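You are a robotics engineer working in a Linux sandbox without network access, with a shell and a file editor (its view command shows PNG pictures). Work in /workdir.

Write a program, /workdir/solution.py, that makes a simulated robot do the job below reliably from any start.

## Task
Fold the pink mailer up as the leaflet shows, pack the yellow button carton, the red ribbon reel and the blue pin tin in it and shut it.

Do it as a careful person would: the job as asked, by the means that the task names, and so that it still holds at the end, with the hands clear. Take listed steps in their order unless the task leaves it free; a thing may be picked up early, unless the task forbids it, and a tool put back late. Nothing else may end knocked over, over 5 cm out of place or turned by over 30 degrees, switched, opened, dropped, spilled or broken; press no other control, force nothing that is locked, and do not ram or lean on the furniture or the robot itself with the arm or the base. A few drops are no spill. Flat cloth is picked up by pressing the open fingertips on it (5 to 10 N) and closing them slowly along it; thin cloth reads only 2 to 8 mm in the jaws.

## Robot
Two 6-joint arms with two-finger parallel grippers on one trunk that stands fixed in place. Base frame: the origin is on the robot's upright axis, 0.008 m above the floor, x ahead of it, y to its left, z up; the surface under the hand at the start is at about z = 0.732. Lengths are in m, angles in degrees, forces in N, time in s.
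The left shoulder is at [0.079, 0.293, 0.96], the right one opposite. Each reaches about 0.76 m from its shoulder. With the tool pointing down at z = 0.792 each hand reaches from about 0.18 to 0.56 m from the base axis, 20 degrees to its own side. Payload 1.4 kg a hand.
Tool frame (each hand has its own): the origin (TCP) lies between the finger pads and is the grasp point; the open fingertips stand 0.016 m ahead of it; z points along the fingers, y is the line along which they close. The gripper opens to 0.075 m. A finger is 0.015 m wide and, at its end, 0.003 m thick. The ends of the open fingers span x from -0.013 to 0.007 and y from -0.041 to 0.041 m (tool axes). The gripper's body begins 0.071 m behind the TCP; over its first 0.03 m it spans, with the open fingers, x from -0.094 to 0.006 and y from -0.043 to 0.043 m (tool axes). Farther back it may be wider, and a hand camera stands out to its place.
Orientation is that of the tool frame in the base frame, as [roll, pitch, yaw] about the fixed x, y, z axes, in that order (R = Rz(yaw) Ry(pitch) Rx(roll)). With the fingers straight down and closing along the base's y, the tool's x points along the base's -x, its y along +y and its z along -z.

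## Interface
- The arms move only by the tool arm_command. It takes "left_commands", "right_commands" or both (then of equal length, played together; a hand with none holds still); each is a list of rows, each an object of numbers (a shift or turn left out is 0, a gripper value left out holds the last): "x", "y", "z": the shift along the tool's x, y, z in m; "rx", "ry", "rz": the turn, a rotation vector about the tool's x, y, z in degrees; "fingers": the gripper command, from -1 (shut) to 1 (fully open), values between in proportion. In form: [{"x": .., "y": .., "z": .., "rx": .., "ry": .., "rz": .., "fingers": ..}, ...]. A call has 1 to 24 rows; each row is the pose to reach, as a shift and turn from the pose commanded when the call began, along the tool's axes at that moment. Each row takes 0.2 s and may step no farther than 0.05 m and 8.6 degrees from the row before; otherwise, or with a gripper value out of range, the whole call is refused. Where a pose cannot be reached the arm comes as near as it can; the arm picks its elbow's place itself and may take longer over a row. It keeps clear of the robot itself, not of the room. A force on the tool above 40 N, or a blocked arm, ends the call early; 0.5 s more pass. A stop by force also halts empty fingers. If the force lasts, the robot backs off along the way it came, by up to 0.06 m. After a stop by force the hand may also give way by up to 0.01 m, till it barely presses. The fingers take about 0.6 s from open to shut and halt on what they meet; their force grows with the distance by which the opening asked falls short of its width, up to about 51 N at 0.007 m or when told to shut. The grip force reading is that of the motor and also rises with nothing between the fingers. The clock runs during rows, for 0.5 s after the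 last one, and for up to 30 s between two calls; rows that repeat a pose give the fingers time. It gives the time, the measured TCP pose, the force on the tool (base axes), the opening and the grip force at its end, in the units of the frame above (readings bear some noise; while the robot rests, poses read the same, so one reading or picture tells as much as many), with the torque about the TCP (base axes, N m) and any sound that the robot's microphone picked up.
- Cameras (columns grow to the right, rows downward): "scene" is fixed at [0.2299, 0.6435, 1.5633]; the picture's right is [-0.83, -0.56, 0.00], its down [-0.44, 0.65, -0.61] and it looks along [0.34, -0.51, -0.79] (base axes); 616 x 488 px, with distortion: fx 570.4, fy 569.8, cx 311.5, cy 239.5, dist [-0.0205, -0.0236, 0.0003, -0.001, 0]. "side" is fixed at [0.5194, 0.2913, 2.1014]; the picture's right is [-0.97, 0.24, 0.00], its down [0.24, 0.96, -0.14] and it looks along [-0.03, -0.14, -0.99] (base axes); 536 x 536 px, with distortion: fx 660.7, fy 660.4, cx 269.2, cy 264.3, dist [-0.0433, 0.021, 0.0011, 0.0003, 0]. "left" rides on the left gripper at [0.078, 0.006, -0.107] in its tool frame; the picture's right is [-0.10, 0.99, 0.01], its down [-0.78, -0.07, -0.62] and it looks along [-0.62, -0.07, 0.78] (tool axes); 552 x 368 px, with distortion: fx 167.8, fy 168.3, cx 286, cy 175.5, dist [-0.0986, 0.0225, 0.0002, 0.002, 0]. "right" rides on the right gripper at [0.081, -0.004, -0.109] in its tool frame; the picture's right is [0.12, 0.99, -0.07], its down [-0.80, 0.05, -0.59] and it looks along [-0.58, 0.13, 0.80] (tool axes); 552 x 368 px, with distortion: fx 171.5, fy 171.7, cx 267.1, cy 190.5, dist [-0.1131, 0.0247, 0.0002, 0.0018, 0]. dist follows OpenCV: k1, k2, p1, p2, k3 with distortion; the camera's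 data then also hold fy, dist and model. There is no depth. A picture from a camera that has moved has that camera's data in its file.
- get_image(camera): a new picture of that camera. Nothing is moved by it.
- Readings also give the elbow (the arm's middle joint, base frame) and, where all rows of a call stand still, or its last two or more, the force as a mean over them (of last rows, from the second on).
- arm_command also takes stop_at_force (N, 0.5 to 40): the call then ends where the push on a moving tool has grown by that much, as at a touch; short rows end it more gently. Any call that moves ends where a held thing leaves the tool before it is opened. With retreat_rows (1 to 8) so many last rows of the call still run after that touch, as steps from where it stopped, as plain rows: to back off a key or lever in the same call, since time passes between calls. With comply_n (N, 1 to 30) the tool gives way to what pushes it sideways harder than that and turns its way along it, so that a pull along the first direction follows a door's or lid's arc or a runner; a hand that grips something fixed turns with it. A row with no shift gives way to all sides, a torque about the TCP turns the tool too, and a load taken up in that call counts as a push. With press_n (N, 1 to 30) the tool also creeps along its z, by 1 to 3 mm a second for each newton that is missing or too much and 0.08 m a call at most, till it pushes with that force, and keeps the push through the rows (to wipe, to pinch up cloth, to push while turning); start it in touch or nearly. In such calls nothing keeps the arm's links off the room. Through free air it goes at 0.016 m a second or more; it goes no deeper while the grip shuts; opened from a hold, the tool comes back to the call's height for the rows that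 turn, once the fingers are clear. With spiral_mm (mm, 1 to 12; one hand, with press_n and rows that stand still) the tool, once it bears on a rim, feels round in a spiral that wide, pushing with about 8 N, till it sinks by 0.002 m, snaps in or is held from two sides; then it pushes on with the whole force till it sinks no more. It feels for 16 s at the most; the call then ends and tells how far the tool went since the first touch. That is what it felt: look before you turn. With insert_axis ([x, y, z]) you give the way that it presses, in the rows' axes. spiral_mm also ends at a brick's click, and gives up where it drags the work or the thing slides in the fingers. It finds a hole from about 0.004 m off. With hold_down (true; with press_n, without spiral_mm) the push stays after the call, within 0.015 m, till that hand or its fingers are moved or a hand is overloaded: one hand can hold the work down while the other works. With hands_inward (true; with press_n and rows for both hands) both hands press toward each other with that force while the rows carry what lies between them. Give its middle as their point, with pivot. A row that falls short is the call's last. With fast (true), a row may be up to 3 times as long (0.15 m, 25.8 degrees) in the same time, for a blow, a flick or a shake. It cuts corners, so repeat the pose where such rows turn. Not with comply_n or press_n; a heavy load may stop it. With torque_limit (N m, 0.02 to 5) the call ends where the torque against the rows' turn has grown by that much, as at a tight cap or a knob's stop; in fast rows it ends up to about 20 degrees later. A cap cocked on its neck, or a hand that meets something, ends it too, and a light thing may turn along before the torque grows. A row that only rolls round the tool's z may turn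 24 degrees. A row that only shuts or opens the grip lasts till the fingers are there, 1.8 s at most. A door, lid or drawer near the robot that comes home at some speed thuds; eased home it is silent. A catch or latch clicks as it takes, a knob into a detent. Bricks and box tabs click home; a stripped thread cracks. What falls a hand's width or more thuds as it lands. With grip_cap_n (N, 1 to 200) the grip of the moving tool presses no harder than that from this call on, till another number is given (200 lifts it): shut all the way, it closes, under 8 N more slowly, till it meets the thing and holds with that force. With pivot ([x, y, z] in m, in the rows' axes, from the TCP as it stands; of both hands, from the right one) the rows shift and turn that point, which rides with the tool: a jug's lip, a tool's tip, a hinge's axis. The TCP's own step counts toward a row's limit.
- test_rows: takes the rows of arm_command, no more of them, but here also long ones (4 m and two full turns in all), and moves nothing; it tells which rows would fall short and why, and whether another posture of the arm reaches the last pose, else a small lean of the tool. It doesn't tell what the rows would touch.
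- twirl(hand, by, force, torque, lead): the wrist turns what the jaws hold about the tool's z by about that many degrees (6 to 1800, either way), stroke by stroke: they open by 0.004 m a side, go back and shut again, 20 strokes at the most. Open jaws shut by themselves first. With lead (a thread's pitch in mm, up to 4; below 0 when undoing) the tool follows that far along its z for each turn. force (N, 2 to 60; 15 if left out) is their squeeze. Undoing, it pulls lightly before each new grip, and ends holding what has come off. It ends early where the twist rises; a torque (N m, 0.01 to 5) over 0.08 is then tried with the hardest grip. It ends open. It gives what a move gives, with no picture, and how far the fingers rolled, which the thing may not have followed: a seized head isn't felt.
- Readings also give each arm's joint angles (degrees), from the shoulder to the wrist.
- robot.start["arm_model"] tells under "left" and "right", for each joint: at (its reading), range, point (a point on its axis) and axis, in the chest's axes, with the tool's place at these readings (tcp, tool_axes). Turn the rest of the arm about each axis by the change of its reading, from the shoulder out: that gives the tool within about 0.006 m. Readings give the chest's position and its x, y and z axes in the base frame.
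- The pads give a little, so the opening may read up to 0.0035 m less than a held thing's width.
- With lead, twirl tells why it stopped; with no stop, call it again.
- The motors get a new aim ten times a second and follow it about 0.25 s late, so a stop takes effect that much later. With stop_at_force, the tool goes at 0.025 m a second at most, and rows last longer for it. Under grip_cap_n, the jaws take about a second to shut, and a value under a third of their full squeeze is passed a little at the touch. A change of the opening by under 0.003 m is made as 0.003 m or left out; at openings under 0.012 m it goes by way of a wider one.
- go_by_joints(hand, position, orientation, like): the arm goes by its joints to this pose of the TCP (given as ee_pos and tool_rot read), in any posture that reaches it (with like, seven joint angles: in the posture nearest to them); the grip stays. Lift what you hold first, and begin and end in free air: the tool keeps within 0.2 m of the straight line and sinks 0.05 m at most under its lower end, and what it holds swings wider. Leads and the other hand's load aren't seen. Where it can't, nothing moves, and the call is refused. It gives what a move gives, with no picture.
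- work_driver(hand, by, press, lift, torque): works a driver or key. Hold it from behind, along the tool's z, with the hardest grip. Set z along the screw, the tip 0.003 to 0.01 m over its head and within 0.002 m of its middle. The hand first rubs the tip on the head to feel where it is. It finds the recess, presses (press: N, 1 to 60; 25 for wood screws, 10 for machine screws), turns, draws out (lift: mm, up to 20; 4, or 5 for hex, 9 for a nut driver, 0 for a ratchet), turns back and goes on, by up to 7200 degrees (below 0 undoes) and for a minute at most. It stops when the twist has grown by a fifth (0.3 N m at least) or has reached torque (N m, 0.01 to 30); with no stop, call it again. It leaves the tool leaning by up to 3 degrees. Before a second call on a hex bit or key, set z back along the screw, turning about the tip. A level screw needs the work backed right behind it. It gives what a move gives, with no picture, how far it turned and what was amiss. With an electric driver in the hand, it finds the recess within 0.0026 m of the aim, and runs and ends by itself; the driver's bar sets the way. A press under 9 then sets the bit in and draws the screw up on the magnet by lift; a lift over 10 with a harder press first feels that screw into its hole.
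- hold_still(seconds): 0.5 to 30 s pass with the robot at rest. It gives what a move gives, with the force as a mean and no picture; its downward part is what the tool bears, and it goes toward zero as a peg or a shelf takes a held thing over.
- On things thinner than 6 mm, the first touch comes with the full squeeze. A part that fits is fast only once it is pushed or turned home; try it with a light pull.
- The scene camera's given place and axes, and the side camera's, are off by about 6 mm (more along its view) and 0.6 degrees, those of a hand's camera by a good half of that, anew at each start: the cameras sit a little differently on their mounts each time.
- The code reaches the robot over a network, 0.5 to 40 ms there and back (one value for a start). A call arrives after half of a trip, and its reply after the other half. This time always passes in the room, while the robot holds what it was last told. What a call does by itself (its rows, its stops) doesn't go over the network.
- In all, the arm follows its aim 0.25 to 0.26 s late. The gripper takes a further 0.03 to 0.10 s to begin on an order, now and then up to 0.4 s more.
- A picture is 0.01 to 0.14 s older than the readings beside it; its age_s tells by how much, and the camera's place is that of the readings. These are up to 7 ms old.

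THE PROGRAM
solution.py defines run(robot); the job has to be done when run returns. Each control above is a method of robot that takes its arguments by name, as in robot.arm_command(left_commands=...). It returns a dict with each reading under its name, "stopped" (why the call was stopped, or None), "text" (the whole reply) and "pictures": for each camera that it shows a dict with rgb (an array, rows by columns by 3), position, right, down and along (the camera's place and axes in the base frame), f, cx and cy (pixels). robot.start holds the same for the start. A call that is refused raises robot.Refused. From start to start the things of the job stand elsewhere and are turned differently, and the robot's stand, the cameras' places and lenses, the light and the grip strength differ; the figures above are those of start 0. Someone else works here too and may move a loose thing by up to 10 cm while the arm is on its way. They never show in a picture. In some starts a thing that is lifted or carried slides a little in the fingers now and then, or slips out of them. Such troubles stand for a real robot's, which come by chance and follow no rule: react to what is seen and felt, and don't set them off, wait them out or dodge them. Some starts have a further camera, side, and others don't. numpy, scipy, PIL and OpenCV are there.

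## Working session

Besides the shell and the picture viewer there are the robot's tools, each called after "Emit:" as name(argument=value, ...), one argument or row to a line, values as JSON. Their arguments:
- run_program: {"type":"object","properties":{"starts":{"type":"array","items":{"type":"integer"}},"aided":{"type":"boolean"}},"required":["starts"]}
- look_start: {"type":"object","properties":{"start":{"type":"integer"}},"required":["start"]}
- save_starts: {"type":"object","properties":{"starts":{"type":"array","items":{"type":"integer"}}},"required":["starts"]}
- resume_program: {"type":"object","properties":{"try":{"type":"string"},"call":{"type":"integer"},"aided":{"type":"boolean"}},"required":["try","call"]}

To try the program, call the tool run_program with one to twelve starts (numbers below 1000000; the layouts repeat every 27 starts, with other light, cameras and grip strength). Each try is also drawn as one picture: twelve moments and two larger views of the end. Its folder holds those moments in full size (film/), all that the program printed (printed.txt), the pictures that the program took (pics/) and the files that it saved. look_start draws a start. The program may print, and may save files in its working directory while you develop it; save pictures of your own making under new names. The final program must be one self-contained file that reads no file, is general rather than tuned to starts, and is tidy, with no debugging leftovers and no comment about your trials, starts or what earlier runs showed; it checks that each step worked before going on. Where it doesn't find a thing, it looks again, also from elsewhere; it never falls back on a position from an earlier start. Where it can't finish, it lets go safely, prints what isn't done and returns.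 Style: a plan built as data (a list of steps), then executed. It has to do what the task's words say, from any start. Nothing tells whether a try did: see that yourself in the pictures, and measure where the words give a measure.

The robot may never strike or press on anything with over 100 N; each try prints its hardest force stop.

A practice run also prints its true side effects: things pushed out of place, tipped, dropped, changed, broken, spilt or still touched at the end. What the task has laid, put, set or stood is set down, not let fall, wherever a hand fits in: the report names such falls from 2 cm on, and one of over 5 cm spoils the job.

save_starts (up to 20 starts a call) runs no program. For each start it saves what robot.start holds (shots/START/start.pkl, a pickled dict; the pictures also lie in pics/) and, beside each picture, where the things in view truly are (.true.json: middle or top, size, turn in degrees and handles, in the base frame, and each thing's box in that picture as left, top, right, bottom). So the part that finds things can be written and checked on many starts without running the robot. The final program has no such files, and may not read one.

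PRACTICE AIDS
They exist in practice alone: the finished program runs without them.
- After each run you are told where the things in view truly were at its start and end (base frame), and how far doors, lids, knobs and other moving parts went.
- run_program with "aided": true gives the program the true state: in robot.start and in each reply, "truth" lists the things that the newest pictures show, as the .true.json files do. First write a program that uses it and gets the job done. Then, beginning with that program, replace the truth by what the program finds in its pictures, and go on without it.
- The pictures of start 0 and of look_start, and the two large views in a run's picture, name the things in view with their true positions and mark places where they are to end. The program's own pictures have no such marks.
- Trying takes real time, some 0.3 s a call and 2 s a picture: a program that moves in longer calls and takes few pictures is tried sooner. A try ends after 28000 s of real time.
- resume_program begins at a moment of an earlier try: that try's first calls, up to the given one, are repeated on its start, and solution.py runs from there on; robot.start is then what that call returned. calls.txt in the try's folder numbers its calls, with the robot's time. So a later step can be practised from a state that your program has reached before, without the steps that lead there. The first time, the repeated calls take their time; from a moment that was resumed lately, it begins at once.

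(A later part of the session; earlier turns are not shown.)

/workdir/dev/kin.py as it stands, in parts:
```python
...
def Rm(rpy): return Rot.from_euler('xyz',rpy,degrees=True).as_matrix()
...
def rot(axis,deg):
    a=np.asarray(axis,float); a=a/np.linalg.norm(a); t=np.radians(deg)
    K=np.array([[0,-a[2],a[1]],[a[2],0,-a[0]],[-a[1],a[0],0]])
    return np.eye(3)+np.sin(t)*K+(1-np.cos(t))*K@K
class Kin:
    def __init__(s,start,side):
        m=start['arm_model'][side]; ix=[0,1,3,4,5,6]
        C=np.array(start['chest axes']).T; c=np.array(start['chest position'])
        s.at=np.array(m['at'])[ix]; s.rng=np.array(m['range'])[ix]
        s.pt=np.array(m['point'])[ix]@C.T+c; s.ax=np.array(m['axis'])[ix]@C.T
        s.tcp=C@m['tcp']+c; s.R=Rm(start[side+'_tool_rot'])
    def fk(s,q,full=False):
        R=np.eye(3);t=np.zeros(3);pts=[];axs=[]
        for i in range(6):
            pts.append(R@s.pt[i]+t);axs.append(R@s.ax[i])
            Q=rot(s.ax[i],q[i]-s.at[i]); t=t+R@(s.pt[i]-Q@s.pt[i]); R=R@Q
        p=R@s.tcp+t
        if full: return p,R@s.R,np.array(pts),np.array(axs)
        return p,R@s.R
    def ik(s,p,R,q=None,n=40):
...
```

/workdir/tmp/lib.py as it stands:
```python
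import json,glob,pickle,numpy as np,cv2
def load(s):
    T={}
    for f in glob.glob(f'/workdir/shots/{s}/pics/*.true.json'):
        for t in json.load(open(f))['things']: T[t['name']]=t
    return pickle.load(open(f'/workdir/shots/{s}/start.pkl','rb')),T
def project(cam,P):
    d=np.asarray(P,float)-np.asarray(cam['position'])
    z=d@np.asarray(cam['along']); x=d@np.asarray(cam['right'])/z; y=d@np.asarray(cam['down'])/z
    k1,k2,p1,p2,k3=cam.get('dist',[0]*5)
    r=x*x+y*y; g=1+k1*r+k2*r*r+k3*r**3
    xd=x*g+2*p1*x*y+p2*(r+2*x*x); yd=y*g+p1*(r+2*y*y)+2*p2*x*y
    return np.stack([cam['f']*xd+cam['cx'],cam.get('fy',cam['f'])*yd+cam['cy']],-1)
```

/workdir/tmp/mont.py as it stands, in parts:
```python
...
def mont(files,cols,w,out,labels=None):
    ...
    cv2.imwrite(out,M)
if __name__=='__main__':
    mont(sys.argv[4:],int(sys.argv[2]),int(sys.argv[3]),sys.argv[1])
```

View /workdir/tmp/a.png

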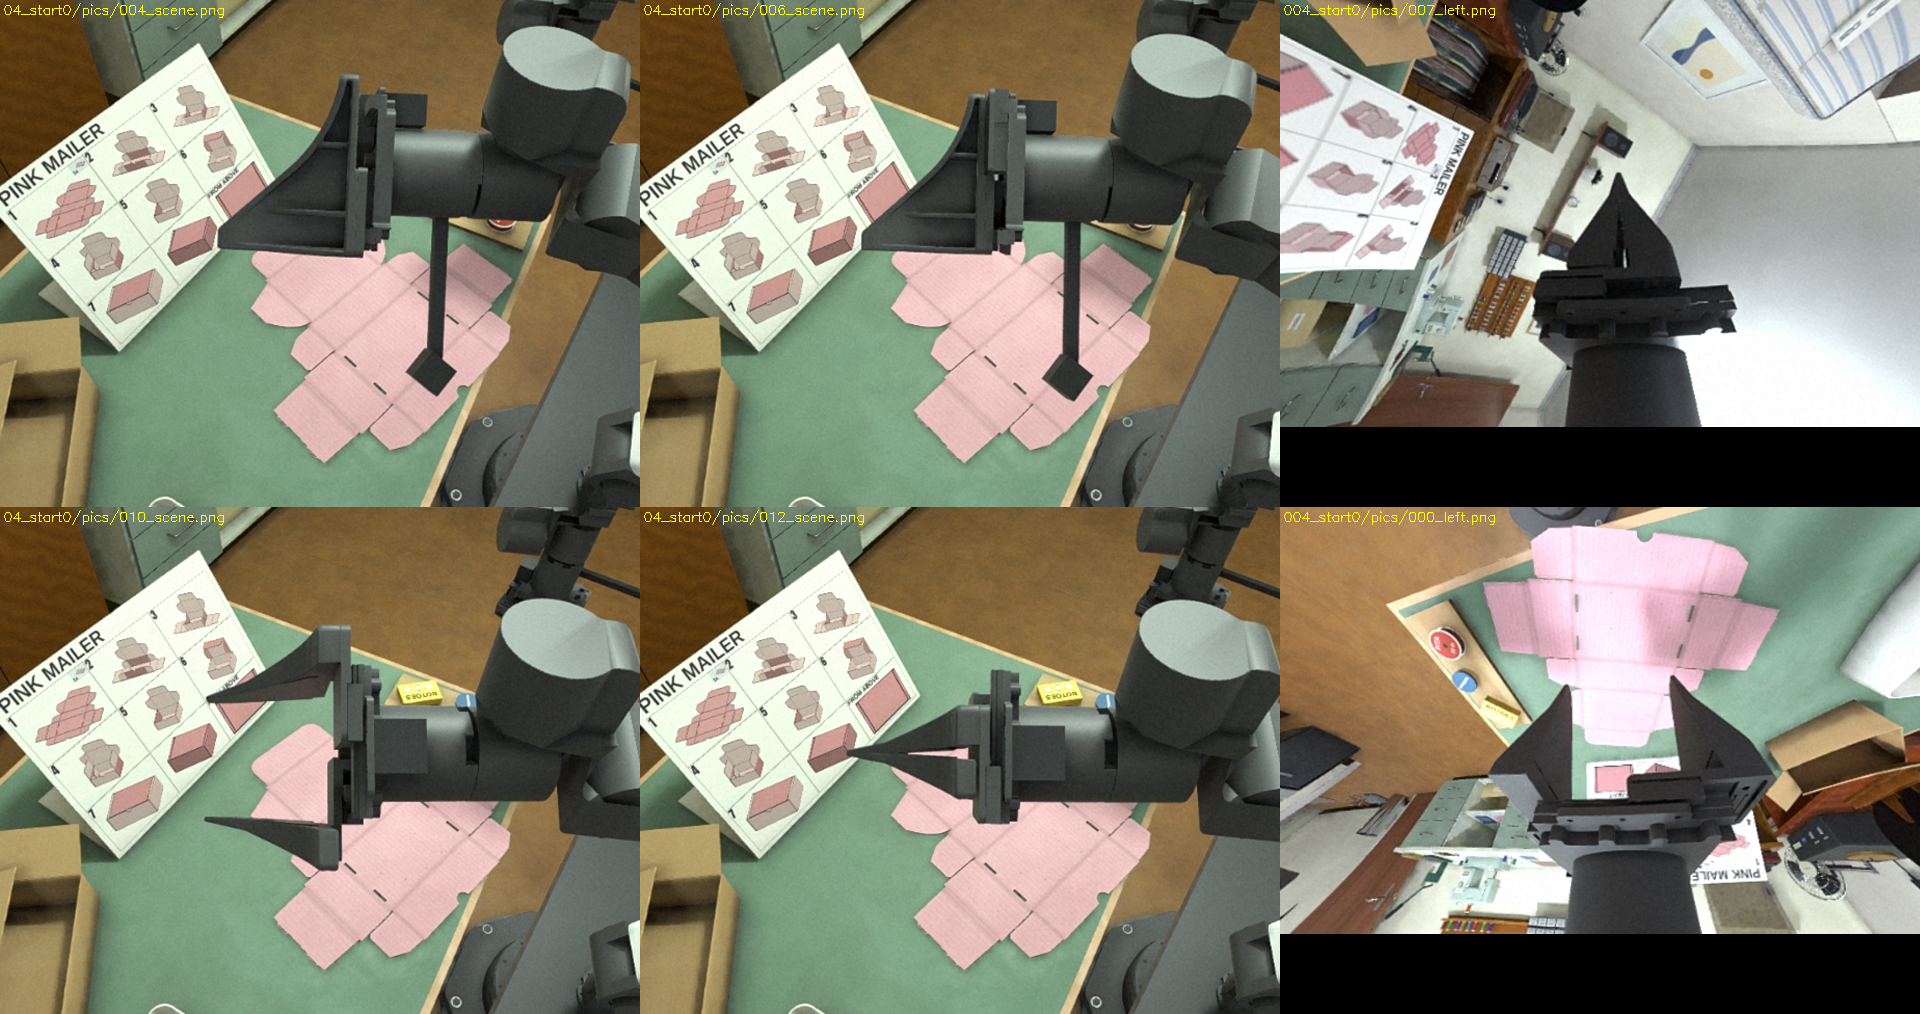

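```bash
cd /workdir; cat > solution.py <<'E'
import sys; sys.path[:0]=['/workdir/dev']
import os, time, numpy as np, cv2, pickle
from kin import *
def run(robot):
    s=robot.start; rng=np.random.default_rng(1)
    T={t['name']:t for t in s['truth']}; c=np.array(T['pink mailer']['centre'])
    cmd={h:(np.array(s[h+'_ee_pos']),Rm(s[h+'_tool_rot'])) for h in('left','right')}
    out=[]
    def go(h,p,R,step=0.03,wait=0):
        p0,R0=cmd[h]; d=R0.T@(p-p0); w=Rot.from_matrix(R0.T@R).as_rotvec(degrees=True)
        n=int(max(np.linalg.norm(d)/step,np.linalg.norm(w)/7))+1
        rows=[dict(zip(['x','y','z','rx','ry','rz'],(np.r_[d,w]*min(1,(i+1)/n)).tolist()),fingers=-1) for i in range(n+wait)]
        o=robot.arm_command(**{h+'_commands':rows}); cmd[h]=(p,R)
        out.append(dict(h=h,p=p,R=R,o=o)); return o
    D=Rm([180,0,180])
    park={'left':(np.array([0.25,0.5,1.0]),D),'right':(np.array([0.25,-0.4,1.0]),D)}
    for h in park: go(h,*park[h])
    out[-1]['fixed']={k:robot.get_image(camera=k)['pictures'][k] for k in('scene','side')}
    for h in('left','right'):
        K=Kin(s,h); n=0
        while n<24:
            p=c+[rng.uniform(-.1,.1),rng.uniform(-.15,.15),rng.uniform(0.04,0.16)]
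            az=np.degrees(np.arctan2(*(p-K.pt[0])[1::-1]))
            R=rot([0,0,1],az)@rot([0,1,0],-rng.uniform(-10,35))@rot([1,0,0],rng.uniform(-25,25))@rot([0,0,1],rng.uniform(-90,90))@D
            q,e=K.ik(p,R)
            if e>1e-3 or (np.minimum(q-K.rng[:,0],K.rng[:,1]-q)<6).any(): continue
            n+=1
            go(h,p,R); go(h,p,R); go(h,p,R,wait=3)
            out[-1]['pic']=robot.get_image(camera=h)['pictures'][h]
        for j in range(6):
            for dq in (1,1,1,-.5,-.5,-.5,-.5,-.5,-.5):
                q[j]+=dq; go(h,*K.fk(q),wait=2)
        go(h,p+[0,0,0.1],R); go(h,*park[h])
    pickle.dump((s,out),open('out.pkl','wb'))
E
```

```text
(no output)
```

Emit:
run_program(
  starts=[7,11],
  aided=true,
)

```text
start 7: the program ran to its end; ended at 358 s after 308 calls; force stops 0; side effects: none; picture: runs/005_start7/film.png
truly, at the start (base frame, m): pink mailer middle [0.348, 0.094, 0.741], turned -79.0 degrees; yellow button carton middle [0.457, -0.227, 0.757], turned 136.0 degrees; pink mailer inside top [0.352, 0.095, 0.742], turned -79.0 degrees; red ribbon reel middle [0.307, -0.225, 0.758], turned 7.0 degrees; blue pin tin middle [0.376, -0.238, 0.756], turned 52.0 degrees; pink mailer front wall middle [0.259, 0.077, 0.741], turned to 0.0 degrees (shut 90.0, open 0.0); pink mailer right front ear middle [0.283, -0.037, 0.741], turned to -0.0 degrees (shut 90.0, open 0.0); notions board middle [0.373, -0.232, 0.744], turned -87.0 degrees; pink mailer right outer wall middle [0.372, -0.028, 0.741], turned to -0.0 degrees (shut 90.0, open 0.0); pink mailer right wall top middle [0.379, -0.063, 0.741], turned to 0.0 degrees (shut 90.0, open 0.0); pink mailer right inner wall middle [0.385, -0.096, 0.741],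 turned to 0.0 degrees (shut 90.0, open 0.0); pink mailer left front ear middle [0.237, 0.191, 0.741], turned to -0.0 degrees (shut 90.0, open 0.0); pink mailer back wall middle [0.437, 0.112, 0.741], turned to -0.0 degrees (shut 90.0, open 0.0); pink mailer left outer wall middle [0.323, 0.217, 0.741], turned to -0.0 degrees (shut 90.0, open 0.0); pink mailer right back ear middle [0.458, -0.002, 0.741], turned to 0.0 degrees (shut 90.0, open 0.0); pink mailer left wall top middle [0.316, 0.251, 0.741], turned to 0.0 degrees (shut 90.0, open 0.0)
truly, at the end (base frame, m): pink mailer middle [0.348, 0.094, 0.741], turned -79.0 degrees; yellow button carton middle [0.457, -0.227, 0.757], turned 136.0 degrees; pink mailer inside top [0.352, 0.095, 0.742], turned -79.0 degrees; red ribbon reel middle [0.307, -0.225, 0.758], turned 7.0 degrees; blue pin tin middle [0.376, -0.238, 0.756], turned 52.0 degrees; small yellow t-shirt middle [0.447, 0.563, 0.774], its own corners (two of the hem, then the upper outer ends) [[0.414, 0.555, 0.752], [0.439, 0.545, 0.745], [0.496, 0.471, 0.744], [0.43, 0.665, 0.745]], the middle of its top edge [0.492, 0.575, 0.745], 21% lying open; washing tub middle [0.446, 0.564, 0.78], turned -96.0 degrees; notions board middle [0.373, -0.232, 0.744], turned -87.0 degrees; pink mailer left inner wall middle [0.31, 0.285, 0.741], turned to 0.0 degrees (shut 90.0, open 0.0); pink mailer left wall top middle [0.316, 0.251, 0.741], turned to 0.0 degrees (shut 90.0, open 0.0); pink mailer left outer wall middle [0.323, 0.217, 0.741], turned to -0.0 degrees (shut 90.0, open 0.0); pink mailer left front ear middle [0.237, 0.191, 0.741], turned to -0.0 degrees (shut 90.0, open 0.0); pink mailer left back ear middle [0.412, 0.226, 0.741], turned to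 0.0 degrees (shut 90.0, open 0.0); pink mailer right inner wall middle [0.385, -0.096, 0.741], turned to 0.0 degrees (shut 90.0, open 0.0); pink mailer right wall top middle [0.379, -0.063, 0.741], turned to 0.0 degrees (shut 90.0, open 0.0); pink mailer right front ear middle [0.283, -0.037, 0.741], turned to -0.0 degrees (shut 90.0, open 0.0)
truly, parts that move: pink mailer front wall turns from 90 (shut) to 0 (open) degrees: 0 at the start, 0 to 0 on the way, 0 at the end; pink mailer right front ear turns from 90 (shut) to 0 (open) degrees: -0 at the start, -0 to -0 on the way, -0 at the end; pink mailer right outer wall turns from 90 (shut) to 0 (open) degrees: -0 at the start, -0 to -0 on the way, -0 at the end; pink mailer right wall top turns from 90 (shut) to 0 (open) degrees: 0 at the start, 0 to 0 on the way, 0 at the end; pink mailer right inner wall turns from 90 (shut) to 0 (open) degrees: 0 at the start, 0 to 0 on the way, 0 at the end; pink mailer left front ear turns from 90 (shut) to 0 (open) degrees: -0 at the start, -0 to -0 on the way, -0 at the end; pink mailer back wall turns from 90 (shut) to 0 (open) degrees: -0 at the start, -0 to -0 on the way, -0 at the end; pink mailer left outer wall turns from 90 (shut) to 0 (open) degrees: -0 at the start, -0 to -0 on the way, -0 at the end

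start 11: the program ran to its end; ended at 351 s after 308 calls; force stops 1, the hardest at 48 N; side effects: none; picture: runs/005_start11/film.png
truly, at the start (base frame, m): pink mailer middle [0.331, 0.151, 0.733], turned -91.0 degrees; yellow button carton middle [0.486, -0.178, 0.748], turned -176.0 degrees; pink mailer inside top [0.335, 0.151, 0.735], turned -91.0 degrees; red ribbon reel middle [0.299, -0.206, 0.749], turned 64.0 degrees; blue pin tin middle [0.389, -0.201, 0.748], turned -76.0 degrees; pink mailer back wall middle [0.421, 0.151, 0.733], turned to -0.0 degrees (shut 90.0, open 0.0); pink mailer front wall middle [0.24, 0.152, 0.733], turned to 0.0 degrees (shut 90.0, open 0.0); pink mailer left outer wall middle [0.332, 0.276, 0.733], turned to -0.0 degrees (shut 90.0, open 0.0); pink mailer left back ear middle [0.421, 0.267, 0.733], turned to 0.0 degrees (shut 90.0, open 0.0); pink mailer right outer wall middle [0.329, 0.026, 0.733], turned to -0.0 degrees (shut 90.0, open 0.0); pink mailer right back ear middle [0.419, 0.034, 0.733], turned to 0.0 degrees (shut 90.0, open 0.0); pink mailer lid middle [0.51, 0.15, 0.733], turned to -0.0 degrees (shut 90.0, open 0.0); pink mailer left wall top middle [0.332, 0.311, 0.733], turned to 0.0 degrees (shut 90.0, open 0.0); pink mailer left front ear middle [0.243, 0.268, 0.733], turned to -0.0 degrees (shut 90.0, open 0.0); pink mailer right wall top middle [0.329, -0.008, 0.733], turned to 0.0 degrees (shut 90.0, open 0.0); pink mailer right front ear middle [0.24, 0.036, 0.733], turned to -0.0 degrees (shut 90.0, open 0.0)
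truly, at the end (base frame, m): pink mailer middle [0.317, 0.144, 0.733], turned -92.0 degrees; yellow button carton middle [0.486, -0.178, 0.748], turned -176.0 degrees; pink mailer inside top [0.321, 0.144, 0.735], turned -92.0 degrees; red ribbon reel middle [0.299, -0.206, 0.749], turned 64.0 degrees; blue pin tin middle [0.389, -0.201, 0.748], turned -76.0 degrees; pink mailer right inner wall middle [0.31, -0.05, 0.733], turned to 0.0 degrees (shut 90.0, open 0.0); pink mailer right wall top middle [0.311, -0.016, 0.733], turned to 0.6 degrees (shut 90.0, open 0.0); pink mailer right front ear middle [0.223, 0.031, 0.733], turned to 0.0 degrees (shut 90.0, open 0.0); notions board middle [0.39, -0.192, 0.736], turned -91.0 degrees; pink mailer right outer wall middle [0.312, 0.019, 0.733], turned to -0.0 degrees (shut 90.0, open 0.0); pink mailer right back ear middle [0.402, 0.025, 0.733], turned to 0.0 degrees (shut 90.0, open 0.0); pink mailer front wall middle [0.226, 0.147, 0.733], turned to 0.0 degrees (shut 90.0, open 0.0); small yellow t-shirt middle [0.419, 0.638, 0.766], its own corners (two of the hem, then the upper outer ends) [[0.386, 0.63, 0.744], [0.411, 0.621, 0.737], [0.47, 0.548, 0.737], [0.4, 0.74, 0.737]], the middle of its top edge [0.464, 0.652, 0.737], 21% lying open; pink mailer left inner wall middle [0.323, 0.338, 0.733], turned to 0.0 degrees (shut 90.0, open 0.0); washing tub middle [0.418, 0.64, 0.775], turned -95.0 degrees; pink mailer left wall top middle [0.322, 0.304, 0.733], turned to 0.0 degrees (shut 90.0, open 0.0)
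truly, parts that move: pink mailer back wall turns from 90 (shut) to 0 (open) degrees: -0 at the start, -0 to -0 on the way, 0 at the end; pink mailer front wall turns from 90 (shut) to 0 (open) degrees: 0 at the start, 0 to 0 on the way, 0 at the end; pink mailer left outer wall turns from 90 (shut) to 0 (open) degrees: -0 at the start, -0 to -0 on the way, -0 at the end; pink mailer left back ear turns from 90 (shut) to 0 (open) degrees: 0 at the start, 0 to 0 on the way, 0 at the end; pink mailer right outer wall turns from 90 (shut) to 0 (open) degrees: -0 at the start, -0 to -0 on the way, -0 at the end; pink mailer right back ear turns from 90 (shut) to 0 (open) degrees: 0 at the start, 0 to 0 on the way, 0 at the end; pink mailer lid turns from 90 (shut) to 0 (open) degrees: -0 at the start, -0 to -0 on the way, -0 at the end; pink mailer left wall top turns from 90 (shut) to 0 (open) degrees: 0 at the start, 0 to 0 on the way, 0 at the end
```

```bash
cd /workdir; python3 - <<'E'
import sys; sys.path[:0]=['tmp','dev']
from lib import *; from kin import *; from mont import mont
np.set_printoptions(precision=1,suppress=True,linewidth=200)
s,out=pickle.load(open('runs/005_start11/out.pkl','rb'))
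for i,r in enumerate(out):
    if r['o']['stopped']: print(i,r['o']['stopped'],r['p']*1000,r['o'][r['h']+'_ee_pos'],[k for k in r['o'] if k not in s]);
s,out=pickle.load(open('runs/005_start7/out.pkl','rb'))
for i,r in enumerate(out):
    if r['o']['stopped']: print(i,r['o']['stopped'])
h='left';K=Kin(s,h);ix=[0,1,3,4,5,6];qp=K.at;t=0
for i,r in enumerate(out):
    if r['h']!=h: continue
    o=r['o'];qr=np.array(o[h+'_joint angles'])[ix]; qc,e=K.ik(r['p'],r['R'],qr)
    pf,Rf=K.fk(qr)
    if i<17 or (74<=i<128 and 0): print(i,round(o['clock']-t,1),'mv',qc-qp,'err',qr-qc,'mm',1000*(o[h+'_ee_pos']-r['p']),'fk',1000*(pf-o[h+'_ee_pos']),o[h+'_wrist_force'])
    if 74<=i<128: 
        j=(i-74)//9; print(f'{(qr-qc)[j]:.2f}',end=' ' if (i-74)%9<8 else '\n')
    qp=qc;t=o['clock']
mont([r['pic']['rgb'][...,::-1].copy() for r in out if 'pic' in r][::4],4,480,'tmp/a.png')
E
```

```text
169 stopped in row 4 (right hand): the force on the tool passed its limit at 48 N (the readings are from after the stop); the commanded pose is now the measured one [396.2  19.6 784.2] [0.3241, 0.1231, 0.7601] ["right joints allow a turn about the tool's z of", 'stops so far', 'stopped in row 4 (right hand)']
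0 3.8 mv [-86.3 -11.8   4.    8.7  -1.1 -85.6] err [ 0.5 -1.1  1.3 -1.4  1.1  1.6] mm [-0.2 -0.6 -0.4] fk [-0.   0.2 -0.1] [-1.9, -1.3, -1.2]
2 5.0 mv [ 50.3  -1.1  57.3 -88.2 -11.5  23.3] err [-0.2 -1.1 -0.5  3.6 -0.1 -1. ] mm [-7.3  2.4  1.7] fk [ 0.2  0.2 -0. ] [0.2, 0.2, 1.2]
3 0.8 mv [-0. -0.  0.  0. -0. -0.] err [-0.2 -1.  -0.5  1.4 -0.1 -0.5] mm [0.6 0.8 4.9] fk [ 0.3  0.1 -0. ] [0.7, 0.4, 1.7]
4 1.3 mv [0. 0. 0. 0. 0. 0.] err [-0.2 -1.  -0.5  1.4 -0.1 -0.5] mm [0.6 0.7 4.9] fk [ 0.3  0.2 -0. ] [-0.4, 1.1, 2.1]
5 1.5 mv [  7.7   8.3 -21.6  37.6  -8.   -8.3] err [-0.3 -1.2  1.4 -2.8  1.3  1.2] mm [6.3 2.6 0.2] fk [-0.1 -0.1 -0.1] [-2.7, 1.2, 1.0]
6 0.8 mv [ 0. -0.  0. -0.  0.  0.] err [-0.3 -1.2  1.4 -1.1  1.1  0.8] mm [-0.2  4.3  0.2] fk [-0.4  0.  -0. ] [-2.9, 1.1, 0.1]
7 1.3 mv [0. 0. 0. 0. 0. 0.] err [-0.3 -1.2  1.4 -1.1  1.1  0.8] mm [-0.2  4.3  0.2] fk [-0.4  0.  -0. ] [-2.8, 0.5, -0.1]
8 2.9 mv [ 25.6   7.3 -24.1  22.   18.4 104.7] err [-0.5 -1.3  1.1 -1.7 -1.4 -2.5] mm [ 0.1 -1.   4. ] fk [ 0.3 -0.1 -0. ] [-1.9, 2.4, -0.7]
9 0.8 mv [ 0. -0.  0. -0.  0. -0.] err [-0.5 -1.1  1.1 -0.8 -1.2 -0.8] mm [-1.5  0.8  3.5] fk [ 0.2  0.1 -0.3] [-1.3, 2.2, -0.1]
10 1.3 mv [ 0.  0. -0.  0. -0.  0.] err [-0.5 -1.1  1.1 -0.8 -1.1 -0.7] mm [-1.4  0.8  3.5] fk [ 0.4  0.3 -0.4] [-1.4, 2.2, -0.3]
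11 1.9 mv [-35.7  16.  -14.2   2.1 -16.   -7.8] err [ 0.  -1.4  1.4 -1.7  1.9  0.8] mm [2.7 4.2 1.1] fk [-0.2  0.2 -0.5] [-4.2, 0.3, 0.4]
12 0.7 mv [-0. -0.  0. -0. -0.  0.] err [-0.1 -1.4  1.2 -1.   1.2  0.6] mm [0.8 3.7 2.7] fk [-0.  -0.1 -0.1] [-2.9, 0.5, 0.1]
13 1.4 mv [ 0.  0. -0.  0.  0. -0.] err [-0.1 -1.4  1.2 -1.   1.2  0.5] mm [0.7 3.7 2.7] fk [-0.  -0.1 -0.1] [-3.7, -0.5, 0.3]
14 1.9 mv [ 36.5 -15.7  21.1 -32.1  21.    0.1] err [-0.1  1.5 -1.1  2.2 -2.3  0.3] mm [-7.6 -0.8 -7.1] fk [-0.1  0.1  0.4] [2.2, -2.9, -1.4]
15 0.7 mv [-0. -0. -0.  0.  0.  0.] err [-0.   1.5 -1.1  1.7 -1.2  0.2] mm [-5.  -0.4 -6.5] fk [ 0.3  0.2 -0.3] [2.8, -1.8, -0.5]
16 1.4 mv [ 0.  0.  0. -0.  0. -0.] err [-0.   1.5 -1.1  1.8 -1.1  0.2] mm [-4.9 -0.3 -6.5] fk [ 0.4  0.3 -0.4] [3.6, -2.7, -0.4]
-0.50 -0.50 -0.60 -0.21 0.10 0.40 0.50 0.50 0.30
-1.00 -0.81 -1.00 -0.51 -0.01 0.40 0.91 1.42 1.88
-0.41 -0.61 -1.40 -0.80 -0.31 0.18 0.61 0.91 0.81
-1.28 -0.98 -0.88 -0.38 0.02 0.42 0.92 1.12 0.92
-1.25 -1.05 -1.15 -0.75 -0.25 0.15 0.55 1.05 1.25
-0.60 -0.90 -0.60 -0.10 0.30 0.80 0.80 0.80 0.90
```

View /workdir/tmp/a.png

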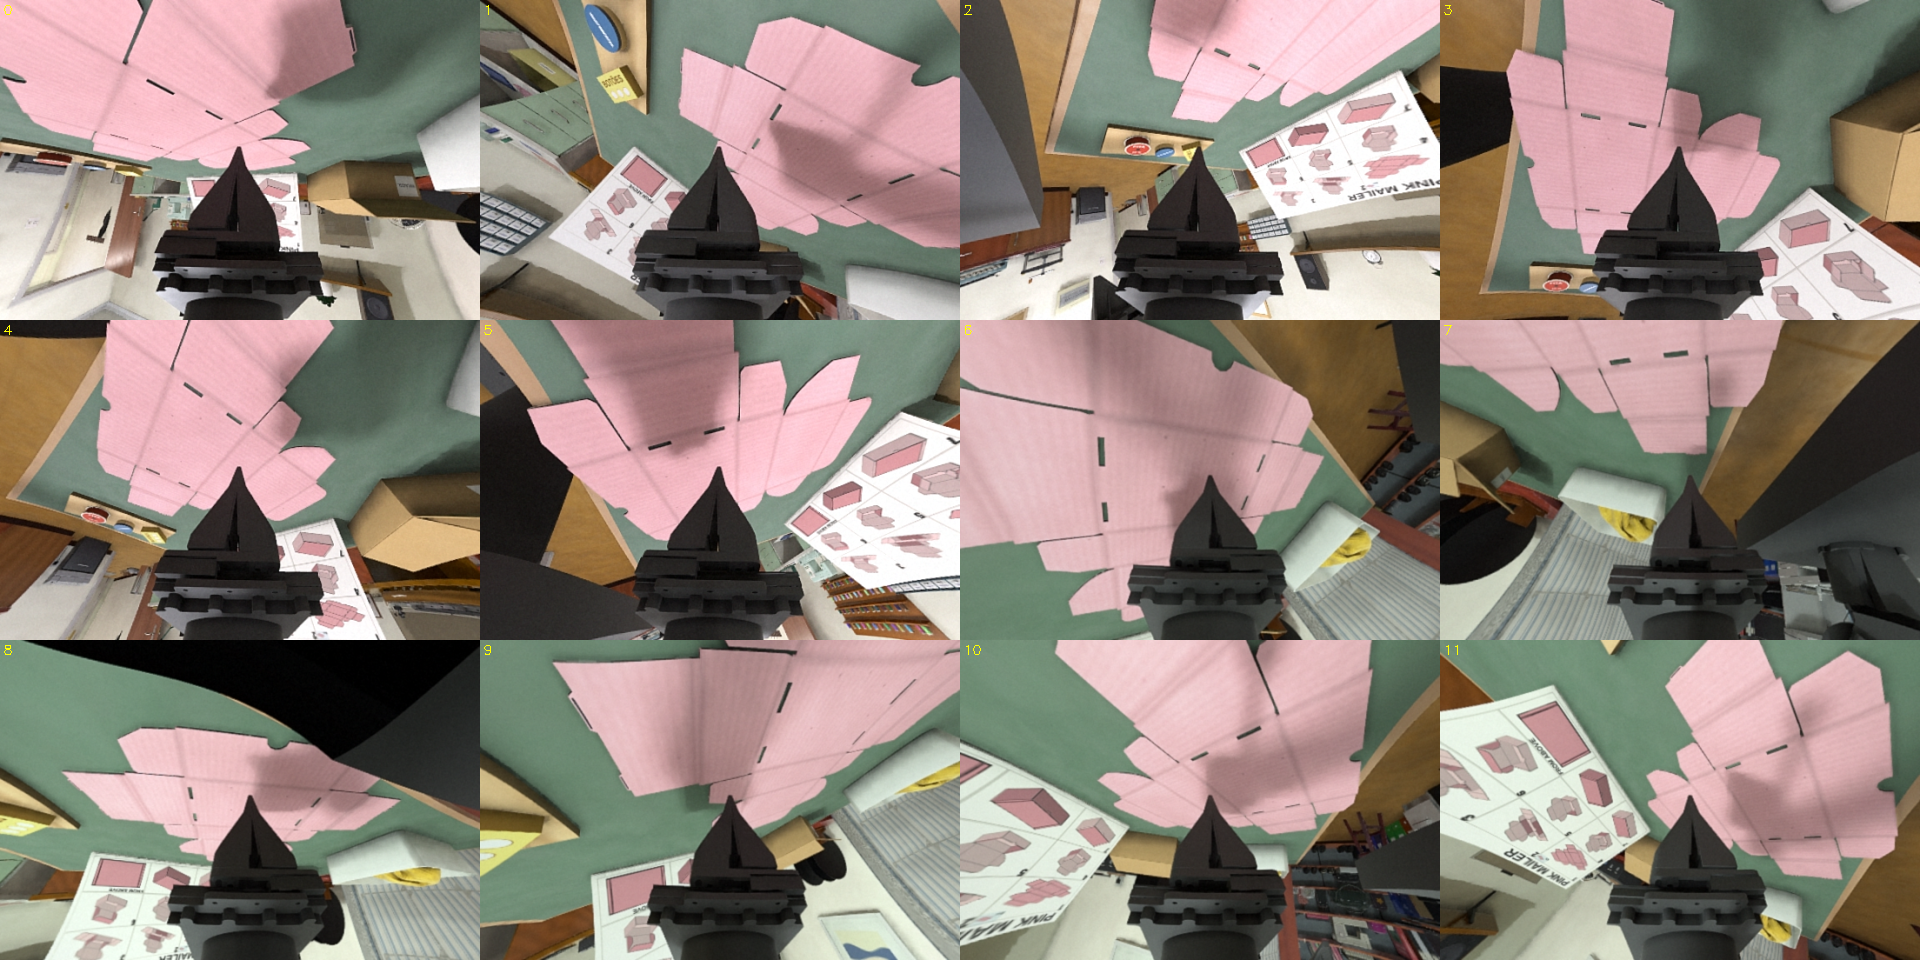

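```bash
cd /workdir; python3 - <<'E'
import sys; sys.path[:0]=['tmp','dev']
from lib import *; from kin import *; from mont import mont
s,out=pickle.load(open('runs/005_start7/out.pkl','rb'))
P=[r['pic']['rgb'][...,::-1].copy() for r in out if 'pic' in r]
s,out=pickle.load(open('runs/005_start11/out.pkl','rb'))
Q=[r['pic']['rgb'][...,::-1].copy() for r in out if 'pic' in r]
mont([P[0][0:110,280:440],P[36][10:120,70:230],P[24][0:110,270:430],Q[0][30:140,280:440],Q[36][20:130,70:230],Q[20][40:150,40:200]],3,560,'tmp/a.png')
E
```

```text
(no output)
```

View /workdir/tmp/a.png

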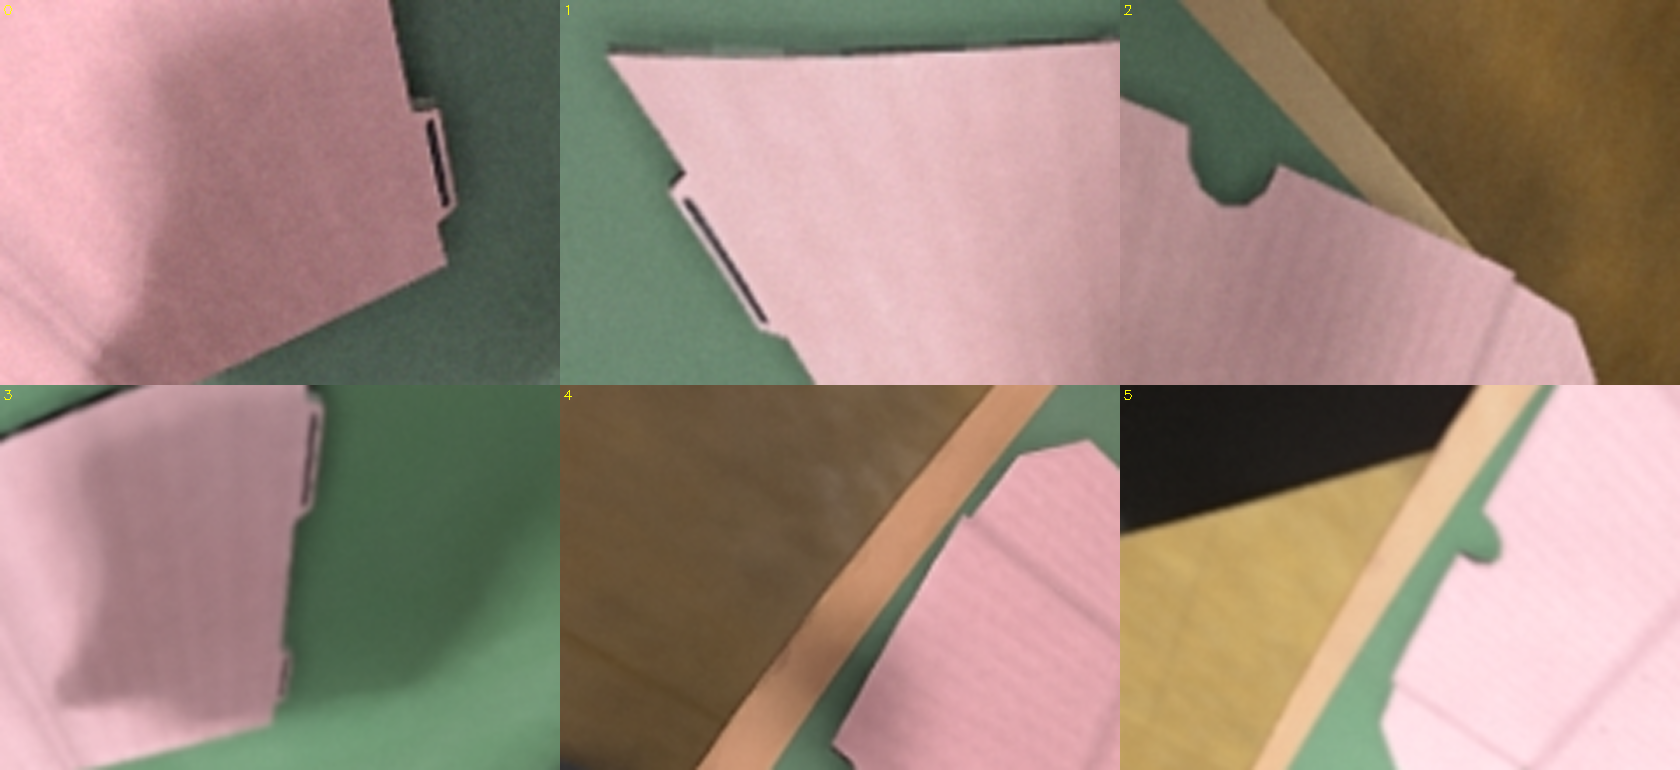

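```bash
cd /workdir; cat > dev/model.py <<'E'
import numpy as np, cv2
from scipy.spatial.transform import Rotation as Rot
from kin import rot
HALF=0.0015
def mirror(pts): return [(u,-v) for u,v in pts]
def symmetric(pts): return pts+mirror(pts)[::-1]
# name: parent, hinge point, hinge axis, outline in mm (open at the hinge)
def die_cut():
    P={'base':(None,(0,0),(1,0),symmetric([(-59,93.3),(59,93.3)])),
       'front':('base',(-59,0),(0,1),symmetric([(-59,90),(-121.3,90),(-121.3,10),(-114.2,7),(-111.3,1)])),
       'back':('base',(59,0),(0,-1),symmetric([(59,90),(122.2,90)])),
       'lid':('back',(122.2,0),(0,-1),symmetric([(122.2,82),(236.8,82)])),
       'tuck':('lid',(236.8,0),(0,-1),symmetric([(236.8,77),(273,77),(283,74.3),(290.3,67),(293,57)]))}
    for n,s in(('L',1),('R',-1)):
        f=(lambda p:p) if s>0 else mirror
        ear=[(62.5,90),(62.5,139),(66,142.5),(105,142.5),(119,118),(120,90)]
        P['fear'+n]=('front',(0,90*s),(s,0),f([(-u,v) for u,v in ear]))
        P['bear'+n]=('back',(0,90*s),(s,0),f(ear))
        P['outer'+n]=('base',(0,93.3*s),(s,0),f([(-59,93.3),(-59,156.4),(59,156.4),(59,93.3)]))
        P['top'+n]=('outer'+n,(0,156.4*s),(s,0),f([(-56,156.4),(-56,163),(56,163),(56,156.4)]))
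        P['inner'+n]=('top'+n,(0,163*s),(s,0),f([(-56,163),(-53.5,223),(53.5,223),(56,163)]))
        P['wing'+n]=('lid',(0,82*s),(s,0),f([(125,82),(127,92),(134,103),(148,117),(173,134.5),(211,134.5),(228,82)]))
    return {k:(p,np.array([*h,0])/1e3,np.array([*a,0.]),np.c_[np.array(o)/1e3,np.zeros(len(o))]) for k,(p,h,a,o) in P.items()}
PANELS=die_cut()
def panel_frames(angles):
    F={}
    for k,(par,h,a,_) in PANELS.items():
        if par is None: F[k]=(np.eye(3),np.zeros(3)); continue
        R,t=F[par]; Q=rot(a,angles.get(k,0.)); F[k]=(R@Q,t+R@(h-Q@h))
    return F
def inside(poly,pts):
    x,y=pts[...,0,None],pts[...,1,None]; a=poly[:,:2]; b=np.roll(a,-1,0)
    with np.errstate(divide='ignore',invalid='ignore'):
        c=((a[:,1]>y)!=(b[:,1]>y))&(x<(b[:,0]-a[:,0])*(y-a[:,1])/(b[:,1]-a[:,1])+a[:,0])
    return c.sum(-1)%2==1
def edge_samples(step=0.004):
    out=[]
    for k,(_,_,_,o) in PANELS.items():
        for a,b in zip(o,np.roll(o,-1,0)):
            L=np.linalg.norm(b-a)
            if L<0.005: continue
            n=np.cross(b-a,[0,0,1])/L
            if inside(o,(a+b)/2+n*5e-4): n=-n
            m=max(1,int(L/step))
            for t in (np.arange(m)+.5)/m:
                p=a+t*(b-a); free=not any(inside(q[3],p+n*0.001) for q in PANELS.values())
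                slit=free and any(inside(q[3],p+n*0.006) for q in PANELS.values())
                tab=k.startswith('inner') and abs(n[1])>.9 and 0.015<abs(p[0])<0.045
                if not tab: out.append((k,p,n,free,slit))
    return [np.array(c) for c in zip(*out)]
def project(cam,P):
    d=np.asarray(P,float)-cam['position']
    z=d@cam['along']; zz=np.maximum(z,1e-3); x=d@cam['right']/zz; y=d@cam['down']/zz
    k1,k2,p1,p2,k3=cam.get('dist',[0]*5)
    r=np.minimum(x*x+y*y,9); g=1+k1*r+k2*r*r+k3*r**3
    xd=x*g+2*p1*x*y+p2*(r+2*x*x); yd=y*g+p1*(r+2*y*y)+2*p2*x*y
    q=np.stack([cam['f']*xd+cam['cx'],cam.get('fy',cam['f'])*yd+cam['cy']],-1)
    return np.where(((z>0.01)&(r<9))[...,None],q,-1e3)
def moved(cam,R,p):
    c=dict(cam); c['position']=p; c['right'],c['down'],c['along']=R.T; return c
def camR(cam):
    return Rot.from_matrix(np.stack([cam['right'],cam['down'],cam['along']],1)).as_matrix()
def sample(img,q):
    q=np.asarray(q,np.float32); s=q.shape[:-1]; q=q.reshape(-1,s[-1],2)
    return cv2.remap(img,q[...,0],q[...,1],cv2.INTER_LINEAR,borderMode=cv2.BORDER_REPLICATE).reshape(s+img.shape[2:])
E
cat > tmp/flatfit.py <<'E'
import sys; sys.path[:0]=['/workdir/tmp','/workdir/dev']
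import pickle
from kin import *; from model import *; from mont import mont
NM,SP,SN,FREE,SLIT=edge_samples(0.003)
k=FREE; NM,SP,SN,SLIT=NM[k],SP[k]+[0,0,HALF],SN[k],SLIT[k]
def measure(cam,P,N,rng):
    im=cv2.GaussianBlur(cam['rgb'].astype(np.float32),(0,0),0.6)
    q=project(cam,P); T=project(cam,P+0.001*np.cross([0,0,1],N))-q; o=project(cam,P+0.001*N)-q
    n=np.c_[T[:,1],-T[:,0]]; n/=np.linalg.norm(n,axis=1)[:,None]+1e-9; sc=(n*o).sum(1); n*=np.sign(sc)[:,None]
    t=np.arange(-rng-3,rng+3.01,0.5); pr=sample(im,q[:,None]+t[None,:,None]*n[:,None])
    ins=pr[:,:-12]; outs=pr[:,12:]; g=pr[:,5:-7,0]-pr[:,7:-5,0]; t=t[6:-6]
    ok=(ins[...,0]>1.08*ins[...,1])&(ins[...,2]>0.93*ins[...,1])&(outs[...,1]>1.08*outs[...,0])&(outs[...,1]>45)
    s=g*ok; i=np.clip(s.argmax(1),1,len(t)-2); r=np.arange(len(q))
    a,b,c=g[r,i-1],g[r,i],g[r,i+1]; d=t[i]+0.5*np.clip(0.5*(a-c)/(a-2*b+c-1e-6),-1,1)
    H,W=im.shape[:2]; good=(s[r,i]>8)&(q[:,0]>3)&(q[:,0]<W-4)&(q[:,1]>3)&(q[:,1]<H-4)
    return q+d[:,None]*n,n,good,np.abs(sc)
def fit(cam,P,N):
    R,p=camR(cam),np.array(cam['position'])
    for rng in (30,24,16,12,8,5,3,3,2):
        m,n,good,sc=measure(moved(cam,R,p),P,N,rng)
        for it in range(3):
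            f=lambda x:((project(moved(cam,Rot.from_rotvec(x[:3]).as_matrix()@R,p+x[3:]),P[good])-m[good])*n[good]).sum(1)
            r=f(np.zeros(6)); J=np.stack([(f(e*1e-5)-r)/1e-5 for e in np.eye(6)],1); w=1/(1+(r/(rng/5))**2)
            x=-np.linalg.solve(J.T@(J*w[:,None])+np.diag([1e3]*3+[1e4]*3)*rng,J.T@(w*r)); R=Rot.from_rotvec(x[:3]).as_matrix()@R; p=p+x[3:]
    res=np.full(len(P),np.nan); res[good]=-r/sc[good]
    return R,p,good.sum(),np.median(np.abs(r)),np.where(sc>0.7,res,np.nan),np.linalg.inv(J.T@(J*w[:,None])+np.eye(6))
def mailer_truth(tr):
    T={t['name']:t for t in tr}; c=np.array(T['pink mailer']['centre']); a=T['pink mailer']['yaw']+90
    return rot([0,0,1],a),c
if __name__=='__main__':
  np.set_printoptions(precision=1,suppress=True,linewidth=200); allres=[];data={};ims=[]
  for st in (7,11):
    s,out=pickle.load(open(f'runs/005_start{st}/out.pkl','rb')); RM,c=mailer_truth(s['truth']); P=SP@RM.T+c; N=SN@RM.T
    for i,r in enumerate(out):
        if 'pic' not in r or (st==11 and i>168): continue
        cam=r['pic']; R,p,n,med,res,C=fit(cam,P,N); h=r['h']; R0=camR(cam)
        dR=R@R0.T; tcp=np.array(r['o'][h+'_ee_pos']); tt=p+dR@(tcp-cam['position'])
        if i%4==0: print(st,h,n,round(med,2),Rot.from_matrix(dR).as_rotvec(degrees=True),1000*(tt-tcp))
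        if n>100 and med<0.6: allres.append(res); data.setdefault((st,h),[]).append((r['o'],cam,R,p,C,r['p'],r['R']))
        im=cam['rgb'][...,::-1].copy()
        for q in project(moved(cam,R,p),P): cv2.circle(im,(int(q[0]+.5),int(q[1]+.5)),0,(255,0,0),-1)
        ims.append(im)
  pickle.dump(data,open('tmp/cal.pkl','wb')); print({k:len(v) for k,v in data.items()})
  import warnings; warnings.simplefilter('ignore')
  m=np.nanmedian(allres,0); 
  im=np.full((1300,1450,3),255,np.uint8); f=lambda p:(int(725-p[1]*3000),int(910-p[0]*3000))
  for k,v in PANELS.items(): cv2.polylines(im,[np.array([f(p) for p in v[3]])],True,(150,150,150))
  for p,n,d in zip(SP,SN,m):
      if np.isfinite(d): cv2.line(im,f(p),f(p+n*d*0.01),(0,0,255))
  cv2.imwrite('tmp/a.png',im)
E
python3 tmp/flatfit.py
```

```text
7 left 350 0.23 [-2.  -1.7  1.5] [-0.6 -2.6  5. ]
7 left 277 0.28 [-2.4 -1.   1.3] [-2.7 -0.4  0.9]
7 left 246 0.19 [-3.2  0.3  0.8] [-7.1  0.4  0.4]
7 left 324 0.3 [-1.6 -2.1  2.1] [-3.  -6.7 -3.7]
7 left 332 0.26 [-1.3 -1.9  2.1] [-1.  -6.  -0.7]
7 left 325 0.24 [-2.2 -0.9  1.7] [-2.8 -3.9  1.1]
7 right 236 0.31 [-2.8 -2.1 -0.6] [ 3.4 -2.5 -0.1]
7 right 176 0.2 [-1.8 -1.8 -0.9] [ 3.3 -6.   3.8]
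7 right 346 0.27 [-1.5 -2.4 -0.7] [-0.4 -0.2  4.2]
7 right 271 0.17 [-2.3 -0.9 -1.6] [-2.9 -3.1  3.4]
7 right 323 0.2 [-2.5 -1.5 -1.7] [-1.2 -2.6  4. ]
7 right 357 0.24 [-2.2 -1.9 -0.9] [-5.2  3.1  6.9]
11 left 404 0.19 [-0.5 -4.2 -2.1] [1.7 1.2 7.3]
11 left 321 0.27 [-1.5 -4.4 -1.2] [-2.1 -1.6  2.3]
11 left 381 0.21 [-0.2 -4.7 -1.5] [-1.   0.7  3.3]
11 left 319 0.28 [-3.5 -2.9 -1.3] [-4.7 -4.5 -2. ]
11 left 391 0.17 [-2.5 -2.  -1.8] [-2.1 -7.7  1.9]
11 left 354 0.29 [-1.8 -3.4 -1.5] [ 1.4 -3.6  0.3]
11 right 232 0.28 [ 1.  -0.5 -0.5] [ 2.8 -0.9 -0.3]
11 right 279 0.21 [ 0.3 -0.  -0.7] [ 3.6 -7.7  0.6]
11 right 321 0.18 [ 0.3 -0.2 -0.1] [-0.4 -6.3  2.5]
11 right 313 0.17 [ 0.4 -0.3 -0.4] [ 2.5 -7.9  2.9]
{(7, 'left'): 24, (7, 'right'): 24, (11, 'left'): 24, (11, 'right'): 12}
```

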